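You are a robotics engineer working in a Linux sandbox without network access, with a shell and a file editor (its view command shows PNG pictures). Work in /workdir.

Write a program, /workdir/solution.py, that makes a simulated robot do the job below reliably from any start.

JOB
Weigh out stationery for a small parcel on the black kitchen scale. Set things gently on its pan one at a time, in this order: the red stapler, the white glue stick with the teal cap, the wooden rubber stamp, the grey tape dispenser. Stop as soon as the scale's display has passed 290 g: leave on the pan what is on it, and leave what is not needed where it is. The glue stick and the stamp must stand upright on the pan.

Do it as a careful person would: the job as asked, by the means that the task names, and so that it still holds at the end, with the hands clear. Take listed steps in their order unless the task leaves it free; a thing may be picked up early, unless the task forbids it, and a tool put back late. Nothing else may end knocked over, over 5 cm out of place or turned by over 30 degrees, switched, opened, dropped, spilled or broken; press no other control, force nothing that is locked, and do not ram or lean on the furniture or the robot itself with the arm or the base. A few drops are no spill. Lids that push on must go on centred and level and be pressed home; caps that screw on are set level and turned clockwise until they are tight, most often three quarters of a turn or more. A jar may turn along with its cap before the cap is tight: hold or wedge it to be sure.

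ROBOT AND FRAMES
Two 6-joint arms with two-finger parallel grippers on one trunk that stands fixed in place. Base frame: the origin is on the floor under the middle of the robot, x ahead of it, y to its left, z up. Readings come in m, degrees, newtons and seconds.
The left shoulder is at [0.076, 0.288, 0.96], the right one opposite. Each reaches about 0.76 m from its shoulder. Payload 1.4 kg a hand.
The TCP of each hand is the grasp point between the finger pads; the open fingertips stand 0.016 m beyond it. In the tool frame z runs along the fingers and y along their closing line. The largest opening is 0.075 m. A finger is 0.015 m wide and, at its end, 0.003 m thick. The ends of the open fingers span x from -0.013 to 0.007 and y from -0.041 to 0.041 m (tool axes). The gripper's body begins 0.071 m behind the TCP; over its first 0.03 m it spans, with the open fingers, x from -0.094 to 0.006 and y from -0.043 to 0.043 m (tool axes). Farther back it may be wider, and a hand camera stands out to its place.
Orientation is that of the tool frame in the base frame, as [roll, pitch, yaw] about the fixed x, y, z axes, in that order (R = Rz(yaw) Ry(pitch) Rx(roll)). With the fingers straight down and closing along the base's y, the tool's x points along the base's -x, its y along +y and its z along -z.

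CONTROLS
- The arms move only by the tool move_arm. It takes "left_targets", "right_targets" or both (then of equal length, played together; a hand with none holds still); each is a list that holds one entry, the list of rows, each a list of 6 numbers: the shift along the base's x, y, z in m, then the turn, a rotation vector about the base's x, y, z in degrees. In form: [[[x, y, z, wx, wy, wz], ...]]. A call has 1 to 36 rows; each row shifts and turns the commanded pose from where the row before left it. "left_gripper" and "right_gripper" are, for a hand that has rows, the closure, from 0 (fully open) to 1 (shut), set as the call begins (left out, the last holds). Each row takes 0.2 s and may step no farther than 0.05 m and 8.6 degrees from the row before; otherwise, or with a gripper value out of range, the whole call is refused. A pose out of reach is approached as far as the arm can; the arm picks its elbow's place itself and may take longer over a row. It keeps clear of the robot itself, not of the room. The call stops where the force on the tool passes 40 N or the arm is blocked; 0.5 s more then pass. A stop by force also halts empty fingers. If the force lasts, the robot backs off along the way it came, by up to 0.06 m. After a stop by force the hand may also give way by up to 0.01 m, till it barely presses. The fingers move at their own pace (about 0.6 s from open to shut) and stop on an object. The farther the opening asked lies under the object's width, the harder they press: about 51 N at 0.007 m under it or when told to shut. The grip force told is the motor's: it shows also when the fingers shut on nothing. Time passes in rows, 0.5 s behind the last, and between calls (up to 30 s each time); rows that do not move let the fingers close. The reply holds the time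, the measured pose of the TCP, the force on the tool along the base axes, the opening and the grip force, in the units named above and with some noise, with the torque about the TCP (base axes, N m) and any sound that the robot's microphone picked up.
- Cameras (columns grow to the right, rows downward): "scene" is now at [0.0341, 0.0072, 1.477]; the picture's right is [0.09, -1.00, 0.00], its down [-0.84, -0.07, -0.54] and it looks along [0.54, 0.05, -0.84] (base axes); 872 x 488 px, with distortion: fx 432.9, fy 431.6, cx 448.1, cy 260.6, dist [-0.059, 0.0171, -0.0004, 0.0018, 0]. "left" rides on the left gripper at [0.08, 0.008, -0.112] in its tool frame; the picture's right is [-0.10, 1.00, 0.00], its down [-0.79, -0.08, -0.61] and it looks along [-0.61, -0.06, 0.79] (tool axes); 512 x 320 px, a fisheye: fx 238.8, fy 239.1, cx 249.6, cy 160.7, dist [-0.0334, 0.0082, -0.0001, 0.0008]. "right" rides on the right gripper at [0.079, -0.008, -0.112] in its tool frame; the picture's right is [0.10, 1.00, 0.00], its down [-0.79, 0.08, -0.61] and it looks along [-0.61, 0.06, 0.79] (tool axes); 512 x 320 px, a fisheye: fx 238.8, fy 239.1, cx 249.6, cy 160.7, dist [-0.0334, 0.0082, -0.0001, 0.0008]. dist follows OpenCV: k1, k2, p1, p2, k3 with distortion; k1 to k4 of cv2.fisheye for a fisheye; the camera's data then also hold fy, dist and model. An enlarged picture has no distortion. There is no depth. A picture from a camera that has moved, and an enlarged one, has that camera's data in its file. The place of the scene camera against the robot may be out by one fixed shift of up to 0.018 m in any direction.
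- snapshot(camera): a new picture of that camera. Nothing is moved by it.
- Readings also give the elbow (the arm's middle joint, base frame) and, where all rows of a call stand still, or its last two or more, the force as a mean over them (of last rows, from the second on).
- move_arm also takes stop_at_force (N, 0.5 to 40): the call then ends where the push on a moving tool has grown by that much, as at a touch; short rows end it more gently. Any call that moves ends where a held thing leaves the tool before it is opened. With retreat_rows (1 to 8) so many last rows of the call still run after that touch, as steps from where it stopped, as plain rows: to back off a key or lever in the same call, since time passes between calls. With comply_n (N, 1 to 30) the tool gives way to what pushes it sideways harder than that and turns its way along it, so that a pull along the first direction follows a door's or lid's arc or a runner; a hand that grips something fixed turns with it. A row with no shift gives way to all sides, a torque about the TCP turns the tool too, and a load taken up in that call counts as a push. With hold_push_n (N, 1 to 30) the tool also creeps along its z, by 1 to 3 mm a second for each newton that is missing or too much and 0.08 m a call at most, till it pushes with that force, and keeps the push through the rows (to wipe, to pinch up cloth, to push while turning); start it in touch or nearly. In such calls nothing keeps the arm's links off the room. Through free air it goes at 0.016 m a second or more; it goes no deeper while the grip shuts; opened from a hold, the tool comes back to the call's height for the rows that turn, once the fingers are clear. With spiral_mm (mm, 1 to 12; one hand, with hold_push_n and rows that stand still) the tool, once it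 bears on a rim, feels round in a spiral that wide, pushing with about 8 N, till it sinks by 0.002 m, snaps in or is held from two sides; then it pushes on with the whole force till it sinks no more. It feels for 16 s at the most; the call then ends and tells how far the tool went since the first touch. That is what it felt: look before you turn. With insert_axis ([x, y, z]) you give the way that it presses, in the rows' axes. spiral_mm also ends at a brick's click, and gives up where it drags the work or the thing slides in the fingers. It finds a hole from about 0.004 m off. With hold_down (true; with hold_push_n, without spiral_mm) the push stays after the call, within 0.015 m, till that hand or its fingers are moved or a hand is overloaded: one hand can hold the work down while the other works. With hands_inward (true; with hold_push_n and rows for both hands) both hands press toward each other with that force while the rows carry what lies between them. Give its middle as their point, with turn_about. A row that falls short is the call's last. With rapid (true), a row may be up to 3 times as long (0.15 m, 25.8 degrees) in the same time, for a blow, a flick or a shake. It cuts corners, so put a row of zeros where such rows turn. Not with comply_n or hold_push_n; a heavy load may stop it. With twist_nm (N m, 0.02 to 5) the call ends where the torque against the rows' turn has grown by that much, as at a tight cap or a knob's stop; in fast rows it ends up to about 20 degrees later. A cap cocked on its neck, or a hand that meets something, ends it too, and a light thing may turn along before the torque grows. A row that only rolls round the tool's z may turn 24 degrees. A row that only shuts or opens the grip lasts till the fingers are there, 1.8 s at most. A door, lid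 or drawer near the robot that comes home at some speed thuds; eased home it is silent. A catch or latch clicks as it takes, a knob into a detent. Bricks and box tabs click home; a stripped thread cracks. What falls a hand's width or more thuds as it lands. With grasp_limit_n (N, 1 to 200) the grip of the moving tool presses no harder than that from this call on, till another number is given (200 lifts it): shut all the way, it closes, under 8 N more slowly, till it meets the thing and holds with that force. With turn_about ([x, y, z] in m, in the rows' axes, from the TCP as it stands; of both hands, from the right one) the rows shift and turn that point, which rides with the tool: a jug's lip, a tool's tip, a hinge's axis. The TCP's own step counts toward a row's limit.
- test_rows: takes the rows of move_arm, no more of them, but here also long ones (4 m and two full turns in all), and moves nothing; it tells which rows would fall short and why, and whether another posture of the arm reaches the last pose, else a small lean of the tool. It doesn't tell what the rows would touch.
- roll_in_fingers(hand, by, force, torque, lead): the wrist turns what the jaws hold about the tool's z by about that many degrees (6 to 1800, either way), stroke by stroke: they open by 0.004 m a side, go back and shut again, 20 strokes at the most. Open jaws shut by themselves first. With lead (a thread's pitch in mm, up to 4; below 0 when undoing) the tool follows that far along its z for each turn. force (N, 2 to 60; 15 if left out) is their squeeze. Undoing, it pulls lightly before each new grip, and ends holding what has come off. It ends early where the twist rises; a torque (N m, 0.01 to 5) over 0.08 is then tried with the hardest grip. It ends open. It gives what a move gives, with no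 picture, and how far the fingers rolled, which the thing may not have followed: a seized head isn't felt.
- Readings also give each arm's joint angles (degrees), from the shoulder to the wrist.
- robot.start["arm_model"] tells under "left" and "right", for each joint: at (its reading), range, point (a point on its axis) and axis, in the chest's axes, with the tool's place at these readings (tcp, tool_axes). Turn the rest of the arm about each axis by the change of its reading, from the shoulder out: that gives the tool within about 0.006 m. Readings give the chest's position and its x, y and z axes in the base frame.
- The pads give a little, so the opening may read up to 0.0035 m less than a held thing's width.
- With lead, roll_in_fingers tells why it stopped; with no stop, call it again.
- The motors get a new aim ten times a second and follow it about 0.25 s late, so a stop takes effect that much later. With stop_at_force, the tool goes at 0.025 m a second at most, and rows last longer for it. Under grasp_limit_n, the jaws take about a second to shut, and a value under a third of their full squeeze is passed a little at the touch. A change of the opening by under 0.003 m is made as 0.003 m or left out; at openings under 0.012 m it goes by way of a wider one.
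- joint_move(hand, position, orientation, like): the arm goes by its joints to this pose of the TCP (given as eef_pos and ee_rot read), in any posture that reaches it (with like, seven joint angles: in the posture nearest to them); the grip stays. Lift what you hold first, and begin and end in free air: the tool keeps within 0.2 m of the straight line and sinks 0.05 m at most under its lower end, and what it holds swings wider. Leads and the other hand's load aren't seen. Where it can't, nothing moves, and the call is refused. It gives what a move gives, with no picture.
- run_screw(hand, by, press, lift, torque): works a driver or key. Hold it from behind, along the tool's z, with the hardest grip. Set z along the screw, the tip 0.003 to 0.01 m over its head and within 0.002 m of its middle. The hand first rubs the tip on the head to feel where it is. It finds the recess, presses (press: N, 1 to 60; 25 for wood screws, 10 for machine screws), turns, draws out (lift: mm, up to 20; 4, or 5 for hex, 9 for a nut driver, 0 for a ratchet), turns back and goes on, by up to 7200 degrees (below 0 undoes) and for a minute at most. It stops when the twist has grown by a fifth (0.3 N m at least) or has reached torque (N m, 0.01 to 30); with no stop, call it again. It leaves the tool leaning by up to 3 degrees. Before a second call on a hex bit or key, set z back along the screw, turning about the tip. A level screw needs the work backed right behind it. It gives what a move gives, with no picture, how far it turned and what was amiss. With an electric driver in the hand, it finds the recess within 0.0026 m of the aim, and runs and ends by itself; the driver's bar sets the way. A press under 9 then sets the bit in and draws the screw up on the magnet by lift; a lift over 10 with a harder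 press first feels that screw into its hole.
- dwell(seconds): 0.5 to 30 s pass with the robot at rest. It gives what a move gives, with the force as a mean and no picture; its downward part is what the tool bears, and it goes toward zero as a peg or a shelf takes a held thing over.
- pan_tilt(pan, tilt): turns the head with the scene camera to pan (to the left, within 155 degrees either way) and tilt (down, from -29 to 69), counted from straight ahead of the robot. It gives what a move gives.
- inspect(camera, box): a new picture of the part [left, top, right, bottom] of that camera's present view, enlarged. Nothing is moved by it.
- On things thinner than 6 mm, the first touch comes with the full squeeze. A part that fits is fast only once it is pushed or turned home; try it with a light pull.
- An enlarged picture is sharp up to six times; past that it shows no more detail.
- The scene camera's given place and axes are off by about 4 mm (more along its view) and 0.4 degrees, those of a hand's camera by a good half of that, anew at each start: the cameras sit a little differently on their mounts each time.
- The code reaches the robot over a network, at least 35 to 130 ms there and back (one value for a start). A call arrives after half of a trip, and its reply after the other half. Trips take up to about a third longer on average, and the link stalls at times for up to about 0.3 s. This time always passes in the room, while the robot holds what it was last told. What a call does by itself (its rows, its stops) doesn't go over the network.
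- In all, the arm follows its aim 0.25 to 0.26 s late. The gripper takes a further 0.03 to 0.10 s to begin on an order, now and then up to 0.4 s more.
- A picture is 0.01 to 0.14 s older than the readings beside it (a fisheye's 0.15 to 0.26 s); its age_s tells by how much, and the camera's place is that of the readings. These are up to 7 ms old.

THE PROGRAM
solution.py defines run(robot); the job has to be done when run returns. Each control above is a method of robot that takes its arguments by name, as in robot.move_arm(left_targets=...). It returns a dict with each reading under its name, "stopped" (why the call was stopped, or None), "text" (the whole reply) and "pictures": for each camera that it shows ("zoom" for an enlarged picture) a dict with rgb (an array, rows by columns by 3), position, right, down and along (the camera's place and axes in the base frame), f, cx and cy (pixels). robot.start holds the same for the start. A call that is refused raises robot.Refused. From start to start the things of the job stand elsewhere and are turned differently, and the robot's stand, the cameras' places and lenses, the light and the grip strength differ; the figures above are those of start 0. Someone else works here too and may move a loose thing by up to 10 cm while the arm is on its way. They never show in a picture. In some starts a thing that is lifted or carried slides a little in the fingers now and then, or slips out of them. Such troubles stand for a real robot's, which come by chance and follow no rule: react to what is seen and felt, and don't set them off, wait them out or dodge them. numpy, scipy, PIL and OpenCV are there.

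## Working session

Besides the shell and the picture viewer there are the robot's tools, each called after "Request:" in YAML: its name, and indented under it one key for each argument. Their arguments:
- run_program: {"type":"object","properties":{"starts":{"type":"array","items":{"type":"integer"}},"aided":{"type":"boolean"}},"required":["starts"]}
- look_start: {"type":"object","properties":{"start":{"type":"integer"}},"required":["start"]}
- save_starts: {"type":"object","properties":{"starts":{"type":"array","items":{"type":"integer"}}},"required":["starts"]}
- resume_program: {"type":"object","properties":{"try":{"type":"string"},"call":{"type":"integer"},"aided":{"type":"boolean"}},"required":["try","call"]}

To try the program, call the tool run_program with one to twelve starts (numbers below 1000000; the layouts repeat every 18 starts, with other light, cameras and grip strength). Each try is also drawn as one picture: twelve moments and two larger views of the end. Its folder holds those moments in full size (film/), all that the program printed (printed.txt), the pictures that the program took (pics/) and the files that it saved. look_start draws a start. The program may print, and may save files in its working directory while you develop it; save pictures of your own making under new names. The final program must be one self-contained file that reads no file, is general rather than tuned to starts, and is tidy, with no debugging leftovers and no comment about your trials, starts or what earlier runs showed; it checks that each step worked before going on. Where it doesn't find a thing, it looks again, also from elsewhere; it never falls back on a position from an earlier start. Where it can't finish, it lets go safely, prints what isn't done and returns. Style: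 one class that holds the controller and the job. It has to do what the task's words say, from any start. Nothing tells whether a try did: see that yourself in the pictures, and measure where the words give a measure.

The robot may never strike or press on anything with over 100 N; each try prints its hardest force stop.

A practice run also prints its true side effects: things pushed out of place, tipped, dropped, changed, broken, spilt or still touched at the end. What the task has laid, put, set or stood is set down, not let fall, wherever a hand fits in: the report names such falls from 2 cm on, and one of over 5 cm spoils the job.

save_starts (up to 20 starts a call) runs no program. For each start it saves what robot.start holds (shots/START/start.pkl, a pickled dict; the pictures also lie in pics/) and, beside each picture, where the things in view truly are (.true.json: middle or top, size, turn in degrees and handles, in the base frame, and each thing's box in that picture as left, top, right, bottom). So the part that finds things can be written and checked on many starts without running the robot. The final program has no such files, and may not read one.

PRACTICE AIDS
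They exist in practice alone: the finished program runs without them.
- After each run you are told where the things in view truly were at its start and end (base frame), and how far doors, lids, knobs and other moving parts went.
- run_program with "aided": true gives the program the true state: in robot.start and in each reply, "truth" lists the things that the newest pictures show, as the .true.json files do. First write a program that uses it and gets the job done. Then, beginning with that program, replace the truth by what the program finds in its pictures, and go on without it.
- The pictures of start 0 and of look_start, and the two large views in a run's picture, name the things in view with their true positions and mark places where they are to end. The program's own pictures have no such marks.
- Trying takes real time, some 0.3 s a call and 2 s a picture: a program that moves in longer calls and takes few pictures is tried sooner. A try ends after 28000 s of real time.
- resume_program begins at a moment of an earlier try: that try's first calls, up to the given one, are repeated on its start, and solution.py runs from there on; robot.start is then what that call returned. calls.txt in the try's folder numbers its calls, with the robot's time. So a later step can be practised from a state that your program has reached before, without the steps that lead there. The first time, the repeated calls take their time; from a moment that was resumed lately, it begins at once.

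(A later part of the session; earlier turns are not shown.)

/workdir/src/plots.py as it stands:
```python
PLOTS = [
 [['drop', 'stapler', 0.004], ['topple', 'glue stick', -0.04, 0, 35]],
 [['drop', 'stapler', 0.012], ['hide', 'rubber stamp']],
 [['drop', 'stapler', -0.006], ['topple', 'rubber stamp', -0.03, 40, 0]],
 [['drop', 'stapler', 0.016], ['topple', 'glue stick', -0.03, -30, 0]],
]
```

```bash
cd /workdir && cat build.sh && wc -l src/*.py && cat src/cls.py
```

```text
#!/bin/bash
# build.sh [debug | staged]
cd /workdir
cat src/head.py src/cls.py > src/main.py
if [ "$1" = debug ]; then cat src/main.py src/debug.py > solution.py
elif [ "$1" = staged ]; then cat src/main.py src/debug.py src/inject.py src/plots.py > solution.py
else cp src/main.py solution.py; fi
python3 -c "import ast;ast.parse(open('solution.py').read())" && wc -l solution.py
   665 src/cls.py
    94 src/debug.py
   233 src/geom.py
   231 src/geom_v1.py
   620 src/head.py
    55 src/inject.py
  1285 src/main.py
   466 src/main_v0.py
     6 src/plots.py
  3655 total
class Weigher:
    """The robot's controller and the job. A step that doesn't work out raises RuntimeError."""

    def __init__(self, robot):
        start = robot.start
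        self.robot, self.reading, self.lenses = robot, dict(start), start['pictures']
        self.arms = {hand: describe_arm(start['arm_model'][hand], start['chest position']) for hand in HANDS}
        self.aims = {hand: self.read_pose(hand) for hand in HANDS}
        self.mounts = {hand: inverse(self.aims[hand]) @ camera_pose(self.lenses[hand]) for hand in HANDS}
        self.leads = {hand: np.zeros(6) for hand in HANDS}      # of the joints' commands, against friction
        self.errors = dict.fromkeys(HANDS)
        self.head = camera_pose(self.lenses['scene'])
        self.desk = USUAL_DESK_HEIGHT
        self.poses = {}             # where each thing was last seen
        self.lost = set(SHAPES)     # things whose place isn't known just now
        self.begun = []             # things that belong on the pan
        self.held = None            # name of the thing in the fingers
        self.hold = None            # its pose in the tool frame
        self.hand = None            # the hand at work; the other one is parked

    # ------------------------------------------------------------- the job

    def run(self):
        trouble = 'things do not get to their places'
        for _ in range(ROUNDS):
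            try:
                self.clear_hands()
                self.survey()
                name = self.next_thing()
                if name is None:
                    return
                self.calibrate()
                self.take(name)
                self.deliver()
            except (RuntimeError, self.robot.Refused) as error:
                trouble = error
                print(f'Starting over: {trouble}')
        self.give_up(trouble)

    def next_thing(self):
        """The thing to bring to the pan now, or None when there is nothing more to do."""
        for name in [SCALE] + self.begun:
            self.make_sure_of(name)
        amiss = [name for name in self.begun if not self.is_placed(name)]
        if amiss:
            return amiss[0]
        grams = self.weigh()
        print(f'The display reads {grams} g.')
        if grams > LIMIT:
            return None
        if len(self.begun) == len(ORDER):
            print(f'Not done: everything is on the pan, and the display has not passed {LIMIT} g.')
            return None
        self.begun.append(ORDER[len(self.begun)])
        return self.next_thing() if self.begun[-1] == ORDER[-1] else self.begun[-1]

    def off_place(self, name, T):
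        """How far a thing at T, in the scale's frame, is from its place; all move up when the last thing is needed."""
        return np.linalg.norm(T[..., :2, 3] - HANDLING[name]['places'][ORDER[-1] in self.begun], axis=-1)

    def fits_pan(self, name, T, slack):
        if ORDER[-1] in self.begun:
            return on_pan(name, T, slack + 0.011) & (self.off_place(name, T) < slack + 0.005)
        return on_pan(name, T, slack)

    def is_placed(self, name):
        T = inverse(self.poses[SCALE]) @ self.poses[name]
        return self.fits_pan(name, T, 0.007) and lean(T) < 10

    def give_up(self, trouble):
        try:
            self.clear_hands()
        except (RuntimeError, self.robot.Refused) as error:
            print(f'The hands are not clear: {error}.')
        print(f'Not done: the display was not seen to pass {LIMIT} g; {trouble}.')
        for name in self.begun:
            if name in self.lost or not self.is_placed(name):
                print(f'The {name} is not known to be in its place on the pan.')

    # ------------------------------------------------- taking and setting down

    def is_sideways(self, name):
        """Whether the fingers close on a thing's top and base."""
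        return abs(self.hold[1, 2]) > 0.7 if self.held == name else on_side(name, self.poses[name])

    def handling(self, name):
        return ON_SIDE if self.is_sideways(name) else HANDLING[name]

    def take(self, name):
        """Grips a thing, planning anew whenever it turns out to lie differently."""
        self.make_sure_of(name)
        for _ in range(4):
            hand, grasp = self.plan(name)
            if self.hand not in (None, hand):
                self.clear_hands()
            self.hand = hand
            self.travel(hand, self.above(hand, grasp))
            if self.close_in(hand, name, grasp):
                break
        else:
            raise RuntimeError(f'the {name} does not stay where it is seen')
        hold = inverse(self.tool(hand)) @ self.poses[name]
        self.move(hand, [], rest=6, grasp_limit_n=self.handling(name)['force'], **{f'{hand}_gripper': 1.0})
        if self.is_sideways(name):      # its base settles flat against a pad
            hold = stepped(hold, np.r_[0, 0, 0, np.cross(hold[:3, 2], [0, hold[1, 2], 0])])
        hold[1, 3] -= apply(hold, [grip_point(name, self.poses[name])])[0, 1]
        self.held, self.hold = name, hold
        self.check_grip(hand)

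    def close_in(self, hand, name, grasp):
        """Brings the open fingers round a thing by sight; False if the plan no longer fits."""
        offset = inverse(self.poses[name]) @ grasp
        self.review(self.look('scene'), set(SHAPES) - {name})
        opening = self.widest_opening(hand, name, grasp)
        self.open(hand, opening)
        target = grasp
        for height in (0.05, 0, 0, 0):
            view = self.look(hand)
            self.spot(view, name)
            before, target = target, self.poses[name] @ offset
            if apart(target, grasp) > 0.02 or self.room(hand, name, target, opening) < 0.004:
                return False
            if apart(target, self.tool(hand)) < 0.003 and apart(target, before) < 0.003:
                return True
            self.settle(hand, raised(target, height))
        return apart(target, self.tool(hand)) < 0.006

    def deliver(self):
        """Lifts the held thing, carries it by stages, looking at it after each, and sets it down."""
        hand, name, goal = self.hand, self.held, None
        self.settle(hand, raised(self.tool(hand), CARRY_HEIGHT), pace=0.01)
        for _ in range(16):
            self.look_round(hand)
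            goal, route = self.plan_carrying(hand, name, goal)
            step = step_between(self.poses[name], goal)
            if np.hypot(*step[:2]) > 0.006 or np.linalg.norm(step[3:]) > np.radians(4):
                self.move(hand, route[:STAGE if len(route) > 1.5 * STAGE else None], pace=0.012)
            elif step[2] < -1.5 * CARRY_HEIGHT:
                self.settle(hand, raised(goal, 0.01) @ inverse(self.hold), pace=0.008)
            else:
                self.lower(hand, goal)
                self.check_hold(self.look(hand), hand)
                if np.linalg.norm(step_between(self.poses[name], goal)[3:5]) < np.radians(6):
                    return self.release(hand)
                self.settle(hand, raised(self.tool(hand), CARRY_HEIGHT), pace=0.008)
        raise RuntimeError(f'the {name} does not get to its place')

    def lower(self, hand, goal):
        """Creeps down until the display shows the touch; without its help, until just past the goal."""
        empty = self.read_display('scene') if self.floor_under(self.held, goal) > self.desk else None
        target = goal @ inverse(self.hold)
        self.settle(hand, raised(target, 0.005), pace=0.005, tries=1)
        for _ in range(12):
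            height = self.tool(hand)[2, 3] - target[2, 3]
            grams = None if empty is None else self.read_display('scene')
            if height < -0.001 if grams is None else grams > empty + HANDLING[self.held]['touch']:
                return
            if height < -0.012 or self.reading[f'{hand}_force'][2] > 12:
                return
            self.move(hand, [raised(target, height - 0.002)], rest=0)

    def release(self, hand):
        name, tool, sideways = self.held, self.tool(hand), self.is_sideways(self.held)
        opening = self.widest_opening(hand, name, tool)
        self.held = None
        self.lost.add(name)
        self.open(hand, opening)
        if sideways:    # one finger is under it
            self.move(hand, [tool @ BACK_OFF], pace=0.004)

    def check_grip(self, hand):
        name, width = self.held, self.reading[f'{hand}_grip_width']
        if width < 0.7 * HANDLING[name]['width'] or 'left the tool' in (self.reading['stopped'] or ''):
            self.held = None
            self.lost.add(name)
            raise RuntimeError(f'the {name} is not in the fingers')
        self.poses[name] = self.tool(hand) @ self.hold

    def clear_hands(self):
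        """Sets down whatever is held where it is, lets go, and parks."""
        if self.held:
            floor = self.floor_under(self.held, self.poses[self.held])
            drop = resting(SHAPES[self.held], self.poses[self.held], floor)[2, 3] - self.poses[self.held][2, 3]
            self.move(self.hand, [raised(self.tool(self.hand), drop - 0.004)], pace=0.004, stop_at_force=8)
            self.release(self.hand)
        for hand, side in HANDS.items():
            parked = pose((0.2, 0.39 * side, 1), pointing(0, 0))
            if apart(self.tool(hand), parked) > 0.03:
                if self.reading[f'{hand}_grip_width'] < 0.02 or self.reading[f'{hand}_grip_force'] > 3:
                    self.open(hand, 0.06)
                self.travel(hand, parked)
        self.hand = None

    # ------------------------------------------------------------- planning

    def plan(self, name):
        """The hand and the grasp with which to bring a thing to the pan, or else to a handier place."""
        T = self.poses[name]
        own = [prism(apply(T, points), bearing(T[:3, 0])) for _, points in SHAPES[name]]
        grasps, awkwardness = grasps_of(name, T)
        options = []
        for hand in HANDS:
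            costs = awkwardness + self.pose_costs(hand, name, grasps)
            costs += np.linalg.norm(T[:3, 3] - self.arms[hand]['base']) / 0.08
            costs[clearance(*self.spheres(hand, grasps, FULL_OPENING), own) < 0.001] = np.inf
            options += [(cost, hand, grasp) for cost, grasp in zip(costs, grasps) if cost < np.inf]
        options.sort(key=lambda option: option[0])
        for goals, goal_costs in self.goals(name):
            best, tried = (np.inf, None, None), []
            for cost, hand, grasp in options:
                kind = hand, *np.round(grasp[2, :3], 2)
                if cost + goal_costs.min(initial=np.inf) < best[0] and tried.count(kind) < 2:
                    tried.append(kind)
                    more, _, route = self.placing(hand, name, inverse(grasp) @ T, goals, goal_costs, best[0] - cost)
                    if cost + more < best[0] and self.in_reach(hand, name, grasp, route):
                        best = cost + more, hand, grasp
            if best[1]:
                return best[1:]
        raise RuntimeError(f'no way to move the {name}')

    def plan_carrying(self, hand, name, goal):
        """The goal of the held thing and the tool's route to it; an earlier goal is kept while it can be."""
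        kept = [] if goal is None else [(goal[None], np.zeros(1))]
        for goals, costs in chain(kept, self.goals(name)):
            cost, goal, route = self.placing(hand, name, self.hold, goals, costs)
            if cost < np.inf:
                return goal, route
        raise RuntimeError(f'no place for the {name}')

    def goals(self, name):
        """Poses to set a thing down in, with their costs: on the pan, or else on the desk, to take it anew."""
        T, scale, shape, stands = self.poses[name], self.poses[SCALE], SHAPES[name], HANDLING[name]['stands']
        length = np.ptp(corners(shape), axis=0) @ [1, -1, 0]
        if not self.is_sideways(name):
            x, y, yaw = combinations(*np.linspace(-0.06, 0.06, 13) + PAN_MIDDLE[:, None], np.arange(0, 360, 10))
            goals = pose(np.c_[x, y, np.full_like(x, PAN_TOP)], turn('z', yaw))
            costs = self.off_place(name, goals) / 0.012 + 40 * length * abs(np.sin(np.radians(yaw)))
            fitting = self.fits_pan(name, goals, 0)
            yield scale @ goals[fitting], costs[fitting]
        x, y, yaw = combinations(np.arange(0.3, 0.56, 0.025), np.arange(-0.35, 0.36, 0.025), np.arange(0, 360, 30))
        upright = turn('x', np.sign(T[2, 1]) * RIGHTING_LEAN * self.is_sideways(name))
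        crosswise = 40 * length * abs(np.sin(np.radians(yaw)))
        attitudes = [(upright, crosswise)]
        if lean(T) > 45:    # a thing that has to stand is easiest to raise with its top slanting toward the robot
            as_it_lies = turn('z', -bearing(T[:3, 2 if stands else 0])) @ T[:3, :3]
            attitudes.append((as_it_lies, 8 * abs(np.cos(np.radians(yaw)) + 0.5) if stands else crosswise))
        for attitude, costs in attitudes:
            goals = resting(shape, pose(np.c_[x, y, 0 * x], turn('z', yaw) @ attitude), self.desk)
            free = clearance(apply(goals, lattice(shape) * [1, 1, 0.1]), 0, self.floors()[:1]) > 0.03
            yield goals[free], (costs + np.hypot(x - 0.42, y - scale[1, 3]) / 0.03)[free]

    def placing(self, hand, name, hold, goals, costs, limit=np.inf):
        """The cheapest of the goals for a thing held so: the cost, the goal and the tool's route."""
        costs = costs + np.linalg.norm(step_between(self.poses[name], goals)[:, 3:], axis=1) / 1.5
        goals, costs = goals[costs < limit], costs[costs < limit]
        costs += self.pose_costs(hand, name, goals @ inverse(hold))
        goals, costs = goals[costs < limit], costs[costs < limit]
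        costs += crowding(clearance(apply(goals, lattice(SHAPES[name])), 0, self.obstacles(name)) + 0.003)
        costs += 2 * self.hides_display(hand, goals @ inverse(hold))
        best = np.inf, None, None
        for k in np.argsort(costs)[:8]:
            if costs[k] < min(limit, best[0]):
                cost, route = self.route(hand, name, hold, goals[k])
                if costs[k] + cost < best[0]:
                    best = costs[k] + cost, goals[k], route
        return best

    def route(self, hand, name, hold, goal):
        """The best low way to carry a thing to over its goal: the cost and the tool's poses."""
        shape, obstacles = SHAPES[name], self.obstacles(name) + self.floors()
< truncated lines 290-412 >
...self.turn_head(*HEAD_POSES[0])
        self.review(self.look('scene'), SHAPES)

    def review(self, view, names):
        """Checks that things are where they were, and looks for those that aren't."""
        for name in SHAPES:
            if name in names and name not in self.lost:
                seen = follow(self.sight_of(view, name), SHAPES[name], self.poses[name], spread(6, 2, 0.7, 3), 0.01)
                if seen['visible'] > 0.4 and (seen['match'] < 0.4 or apart(seen['pose'], self.poses[name]) > 0.009):
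                    self.lost.add(name)
            if name in names and name in self.lost and (name == SCALE or SCALE in self.poses):
                self.find(view, name)

    def find(self, view, name):
        """Looks closely at the patches of a thing's colour, those near its last place first."""
        spots = colour_spots(view, SHAPES[name], self.desk)
        if name in self.poses:
            spots = spots[np.argsort(np.linalg.norm(spots - self.poses[name][:3, 3], axis=1))]
        least = 0.5 if name in self.poses else 0.3      # a faint sight is better than none, to keep clear of
        size, best, found = np.ptp(corners(SHAPES[name]), axis=0).max(), 0.72 * least, None
        for spot in spots:
            if best < 0.65:
                close = self.look('scene', spot + (0.6 * size + 0.06) * BALL) if view['name'] == 'scene' else view
                seen = self.recognise(self.sight_of(close, name), name, spot)
                if seen['match'] > least and seen['match'] * seen['visible'] > best:
                    best, found = seen['match'] * seen['visible'], seen['pose']
        if found is not None:
            self.poses[name] = found
            self.lost.discard(name)
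            if name == SCALE:
                self.poses[name], self.desk = pose(found[:3, 3], turn('z', bearing(found[:3, 0]))), found[2, 3]

    def recognise(self, view, name, spot):
        """The best fit of a thing, lying in any way, whose colour shows at spot."""
        shape, fits = SHAPES[name], []
        reach = 0.5 * np.ptp(shape[0][1], axis=0).max() + 0.015
        doubt = spread(15, 2 if SCALE in self.poses else 30, 0.7, 10)
        for attitude in ATTITUDES[name]:
            rotations = turn('z', np.arange(0, 360, 10)) @ turn('xy', attitude)
            guesses = [align(view, shape, self.seated(view, name, pose(spot - R @ middle(shape[:1]), R)), reach)
                       for R in rotations]
            for _, T in sorted(guesses, key=lambda guess: -guess[0])[:4]:
                fits.append(follow(view, shape, self.seated(view, name, T), doubt, 0.01))
        best = max(fits, key=lambda seen: seen['support'] * seen['match'])
        if best['match'] < 0.6 and name != SCALE:
            askew = follow(view, shape, best['pose'], spread(10, 6, 10, 10), 0.01)
            return askew if askew['match'] > max(0.65, best['match'] + 0.15) else best
        return best

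    def seated(self, view, name, T):
        """T slid along the line of sight until the thing rests on the scale or the desk."""
        ray = apply(T, [middle(SHAPES[name][:1])])[0] - view['camera'][:3, 3]
        for floor in (self.desk + PAN_TOP, self.desk):
            slid = pose(T[:3, 3] + ray / ray[2] * (resting(SHAPES[name], T, floor) - T)[2, 3], T[:3, :3])
            if self.floor_under(name, slid) == floor:
                break
        return slid

    def floor_under(self, name, T):
        if name == SCALE:
            return self.desk
        local = apply(inverse(self.poses[SCALE]) @ T, [middle(SHAPES[name])])[0]
        return self.desk + PAN_TOP * (abs(local[:2]) < corners(SHAPES[SCALE])[:, :2].max(axis=0)).all()

    def make_sure_of(self, name):
        """Looks for a lost thing with the head turned other ways, and then with the hands."""
        if name not in self.lost:
            return
        self.clear_hands()
        for head in (*HEAD_POSES[1:], HEAD_POSES[0]):
            if name in self.lost or head == HEAD_POSES[0]:
                self.turn_head(*head)
                self.review(self.look('scene'), self.lost | {name})
        if name in self.lost and name != SCALE:
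            self.calibrate()
            for hand, side in HANDS.items():
                for x, y in ((0.33, 0.3), (0.52, 0.3), (0.52, 0.08), (0.33, 0.08)):
                    if name in self.lost:
                        self.travel(hand, pose((x, y * side, self.desk + 0.24), pointing(0, 30)))
                        self.find(self.look(hand), name)
                self.clear_hands()
        if name in self.lost:
            raise RuntimeError(f'the {name} is nowhere to be seen')

    def spot(self, view, name):
        """Takes a thing's pose from a hand's picture."""
        seen = follow(self.sight_of(view, name), SHAPES[name], self.poses[name], spread(8, 4, 1, 4), 0.02)
        if seen['match'] > 0.45:
            self.poses[name] = seen['pose']
            return
        self.lost.add(name)
        self.find(view, name)
        if name in self.lost:
            raise RuntimeError(f'the {name} is not where it was')

    def look_round(self, hand):
        """While carrying: checks the other things, the arm's errors and the hold."""
        self.review(self.look('scene'), set(SHAPES) - {self.held})
        view = self.look(hand)
        self.check_hold(view, hand)
        self.sight_scale(view, hand, self.read_pose(hand), spread(6, 6, 1.5, 1.5), 0.015)
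        self.poses[self.held] = self.tool(hand) @ self.hold

    def check_hold(self, view, hand):
        """Measures how the held thing sits in the fingers; it may have slid or swung between the pads."""
        name, tool = self.held, self.tool(hand)
        if self.is_sideways(name):      # the grip bends it out of shape
            return
        view = dict(self.sight_of(view, name), camera=self.mounts[hand])
        shape = [(colour, points - inverse(self.hold)[:3, 3]) for colour, points in SHAPES[name]]
        expected, swing = pose(rotation=self.hold[:3, :3]), HANDLING[name]['swing']
        seen = follow(view, shape, expected, np.r_[0.003, 0.001, 0.003, np.radians([swing, 3, swing])], 0.008)
        if seen['match'] < 0.6:
            starts = pose(rotation=turn('y', [-40, -25, -12, 0, 12, 25, 40])) @ expected
            doubt = np.r_[0.008, 0.002, 0.008, np.radians([3 * swing, 10, 3 * swing])]
            other = max((follow(view, shape, T, doubt, 0.02) for T in starts), key=lambda fitted: fitted['support'])
            seen = other if other['support'] > 1.2 * seen['support'] else seen
        if seen['match'] > 0.35:
            self.hold = seen['pose'] @ inverse(expected) @ self.hold
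        self.poses[name] = tool @ self.hold

    def read_display(self, camera):
        """The grams that the display shows, or None if it can't be read from here."""
        scale = self.poses[SCALE]
        view = behind(self.look(camera, apply(scale, middle(DISPLAY) + 0.07 * BALL * [0.8, 1, 0])), [])
        seen = follow(view, DISPLAY, scale, spread(5, 10, 0.5, 1), 0.02)
        if seen['match'] < 0.75 or seen['visible'] < 0.95:
            return None
        low, high = corners(DISPLAY).min(axis=0), corners(DISPLAY).max(axis=0)
        face = np.column_stack(combinations(np.linspace(high[0], low[0], 96), np.linspace(high[1], low[1], 240), high[2]))
        pixels = project(view, apply(seen['pose'], face)).reshape(96, 240, 2)
        return read_number(sample(view['rgb'].astype(np.float32).mean(axis=2), pixels))

    def weigh(self):
        """A steady reading of the display, from the head or else from a hand."""
        for camera in ('scene', *HANDS):
            if camera != 'scene':
                self.calibrate()
                self.travel(camera, self.viewpoints(camera, apply(self.poses[SCALE], [middle(DISPLAY)])[0])[0])
            readings = [self.read_display(camera)]
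            while len(readings) < 5 and (readings[-1] is None or readings.count(readings[-1]) < 2):
                self.robot.dwell(seconds=0.5)
                readings.append(self.read_display(camera))
            self.clear_hands()
            if readings[-1] is not None and readings.count(readings[-1]) > 1:
                return readings[-1]
        raise RuntimeError('the display cannot be read')

    # ----------------------------------------------------- the arms' errors

    def calibrate(self):
        """Lets each hand look at its fingers and at the scale from several sides."""
        for hand in HANDS:
            if self.errors[hand]:
                continue
            scale, views = self.poses[SCALE], []
            for viewpoint in self.viewpoints(hand, scale[:3, 3]):
                self.travel(hand, viewpoint)
                views.append((self.look(hand), self.read_pose(hand)))
            self.clear_hands()
            self.survey()
            if self.poses[SCALE] is not scale or SCALE in self.lost:
                raise RuntimeError('the scale has moved')
            shape, doubt = fingers(self.reading[f'{hand}_grip_width']), spread(2.3, 2.3, 0.25, 0.25)
            fits = [follow(behind(dict(view, camera=self.mounts[hand]), []), shape, pose(), doubt, 0.01)
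                    for view, _ in views]
            shifts = [seen['pose'][:3, 3] for seen in fits if seen['match'] > 0.2]
            if shifts:
                self.mounts[hand][:3, 3] -= np.median(shifts, axis=0)
            for view, read in views:
                self.sight_scale(view, hand, read, spread(30, 30, 5, 5), 0.09)
            if not self.errors[hand] or len(self.errors[hand]['sightings']) < 3:
                self.errors[hand] = None
                raise RuntimeError(f'the {hand} hand has no good sight of the scale')

    def viewpoints(self, hand, target):
        """Up to six unlike tool poses from which a hand's camera sees a point, the handiest first."""
        heading, tilt, distance = combinations(np.arange(-45, 46, 15), np.arange(5, 56, 10), (0.3, 0.34, 0.38, 0.42))
        rotations = pointing(heading + bearing(target - self.arms[hand]['base']), tilt)
        offsets = self.mounts[hand][:3, 3] + distance[:, None] * unit(np.array([-0.25, 0, 1]))
        tools = pose(target - (rotations @ offsets[..., None])[..., 0], rotations)
        costs = self.strain(hand, tools, 8) + crowding(self.room(hand, SCALE, tools, FULL_OPENING) - 0.03)
        costs += 10 * distance + abs(heading) / 45 + abs(tilt - 25) / 30
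        costs[tools[:, 2, 3] < self.above(hand, tools)[:, 2, 3] + 0.01] = np.inf
        order = [k for k in np.argsort(costs) if costs[k] < np.inf]
        if not order:
            raise RuntimeError(f'the {hand} hand cannot look at the scale')
        angles, chosen = posture(self.arms[hand], tools)[0], order[:1]
        for _ in range(5):
            chosen.append(min(order, key=lambda k: likeness(wrapped(angles[k] - angles[chosen]), 0).max()))
        return tools[chosen]

    def sight_scale(self, view, hand, read, doubt, reach):
        """Learns an arm's error from where its camera sees the scale; read is the tool's pose as it was read."""
        believed, scale = self.as_true(hand, read), self.poses[SCALE]
        view = dict(self.sight_of(view, SCALE), camera=believed @ self.mounts[hand])
        seen = follow(view, SHAPES[SCALE], scale, doubt, reach)
        if seen['match'] < 0.65 or seen['visible'] < 0.3 or SCALE in self.lost:
            return
        lever = np.eye(6)
        lever[:3, 3:] = np.cross(np.eye(3), believed[:3, 3] - scale[:3, 3]).T
        error = step_between(read, scale @ inverse(seen['pose']) @ believed) - lever @ seen['step']
        covariance = 4 * lever @ seen['covariance'] @ lever.T + np.diag(spread(0.5, 0.5, 0.1, 0.1) ** 2)
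        earlier = self.errors[hand]['sightings'] if self.errors[hand] else []
        self.errors[hand] = explain(earlier + [(*error_modes(self.arms[hand], read), error, covariance)])

    def error_at(self, hand, read):
        known = self.errors[hand]
        if not known:
            return np.zeros(read.shape[:-2] + (6,))
        angles, modes = error_modes(self.arms[hand], read)
        return known['offsets'] @ modes + likeness(angles, known['angles']) @ known['rests']

    def as_true(self, hand, read):
        return stepped(read, self.error_at(hand, read))

    def as_read(self, hand, true):
        return stepped(true, -self.error_at(hand, stepped(true, -self.error_at(hand, true))))

    # --------------------------------------------------------------- moving

    def read_pose(self, hand):
        return pose(self.reading[f'{hand}_eef_pos'], turn('xyz', self.reading[f'{hand}_ee_rot']))

    def tool(self, hand):
        """Where the tool truly is."""
        return self.as_true(hand, self.read_pose(hand))

    def move(self, hand, waypoints, pace=0.033, catch_up=1.0, rest=1, **options):
        """Takes the tool through true poses, making good that share of its present lag, and rests some rows."""
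        rows = []
        if len(waypoints):
            start = stepped(self.aims[hand], catch_up * step_between(self.aims[hand], self.read_pose(hand)))
            path = subdivided(np.array([start, *self.as_read(hand, np.array(waypoints))]), pace)
            angles, modes = error_modes(self.arms[hand], path)
            leads = [self.leads[hand]]
            for change in np.diff(angles, axis=0):
                leads.append(np.clip(leads[-1] + 4 * change, -DRAG, DRAG))
            rows = as_rows(stepped(path, np.einsum('kj,kjs->ks', leads, modes[:, :6])))
            self.aims[hand], self.leads[hand] = path[-1], leads[-1]
        rows += [[0.0] * 6] * rest
        for first in range(0, len(rows), 36):
            self.reading = self.robot.move_arm(**{f'{hand}_targets': [rows[first:first + 36]]}, **options)
            if self.reading['stopped']:
                self.aims[hand], self.leads[hand] = self.read_pose(hand), np.zeros(6)
            if self.held and hand == self.hand:
                self.check_grip(hand)
            if self.reading['stopped']:
                if 'stop_at_force' in options:
                    return
                raise RuntimeError(self.reading['stopped'])

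    def settle(self, hand, target, pace=0.02, tries=3):
        """Moves to a pose and makes good what the soft joints leave."""
        self.move(hand, [target], pace)
        for _ in range(tries):
            if apart(self.tool(hand), target) < 0.002:
                break
            self.move(hand, [target], pace, catch_up=0.7)

    def travel(self, hand, target):
        """Takes the empty hand straight up, and over everything to a pose, where it opens."""
        clear = self.above(hand, self.tool(hand))
        if self.tool(hand)[2, 3] < clear[2, 3] - 0.015:
            self.move(hand, [clear], pace=0.02, rest=0)
        self.move(hand, [target], **{f'{hand}_gripper': 0.0})

    def open(self, hand, opening):
        self.move(hand, [], rest=3, **{f'{hand}_gripper': float(1 - opening / FULL_OPENING)})


def run(robot):
    Weigher(robot).run()
```

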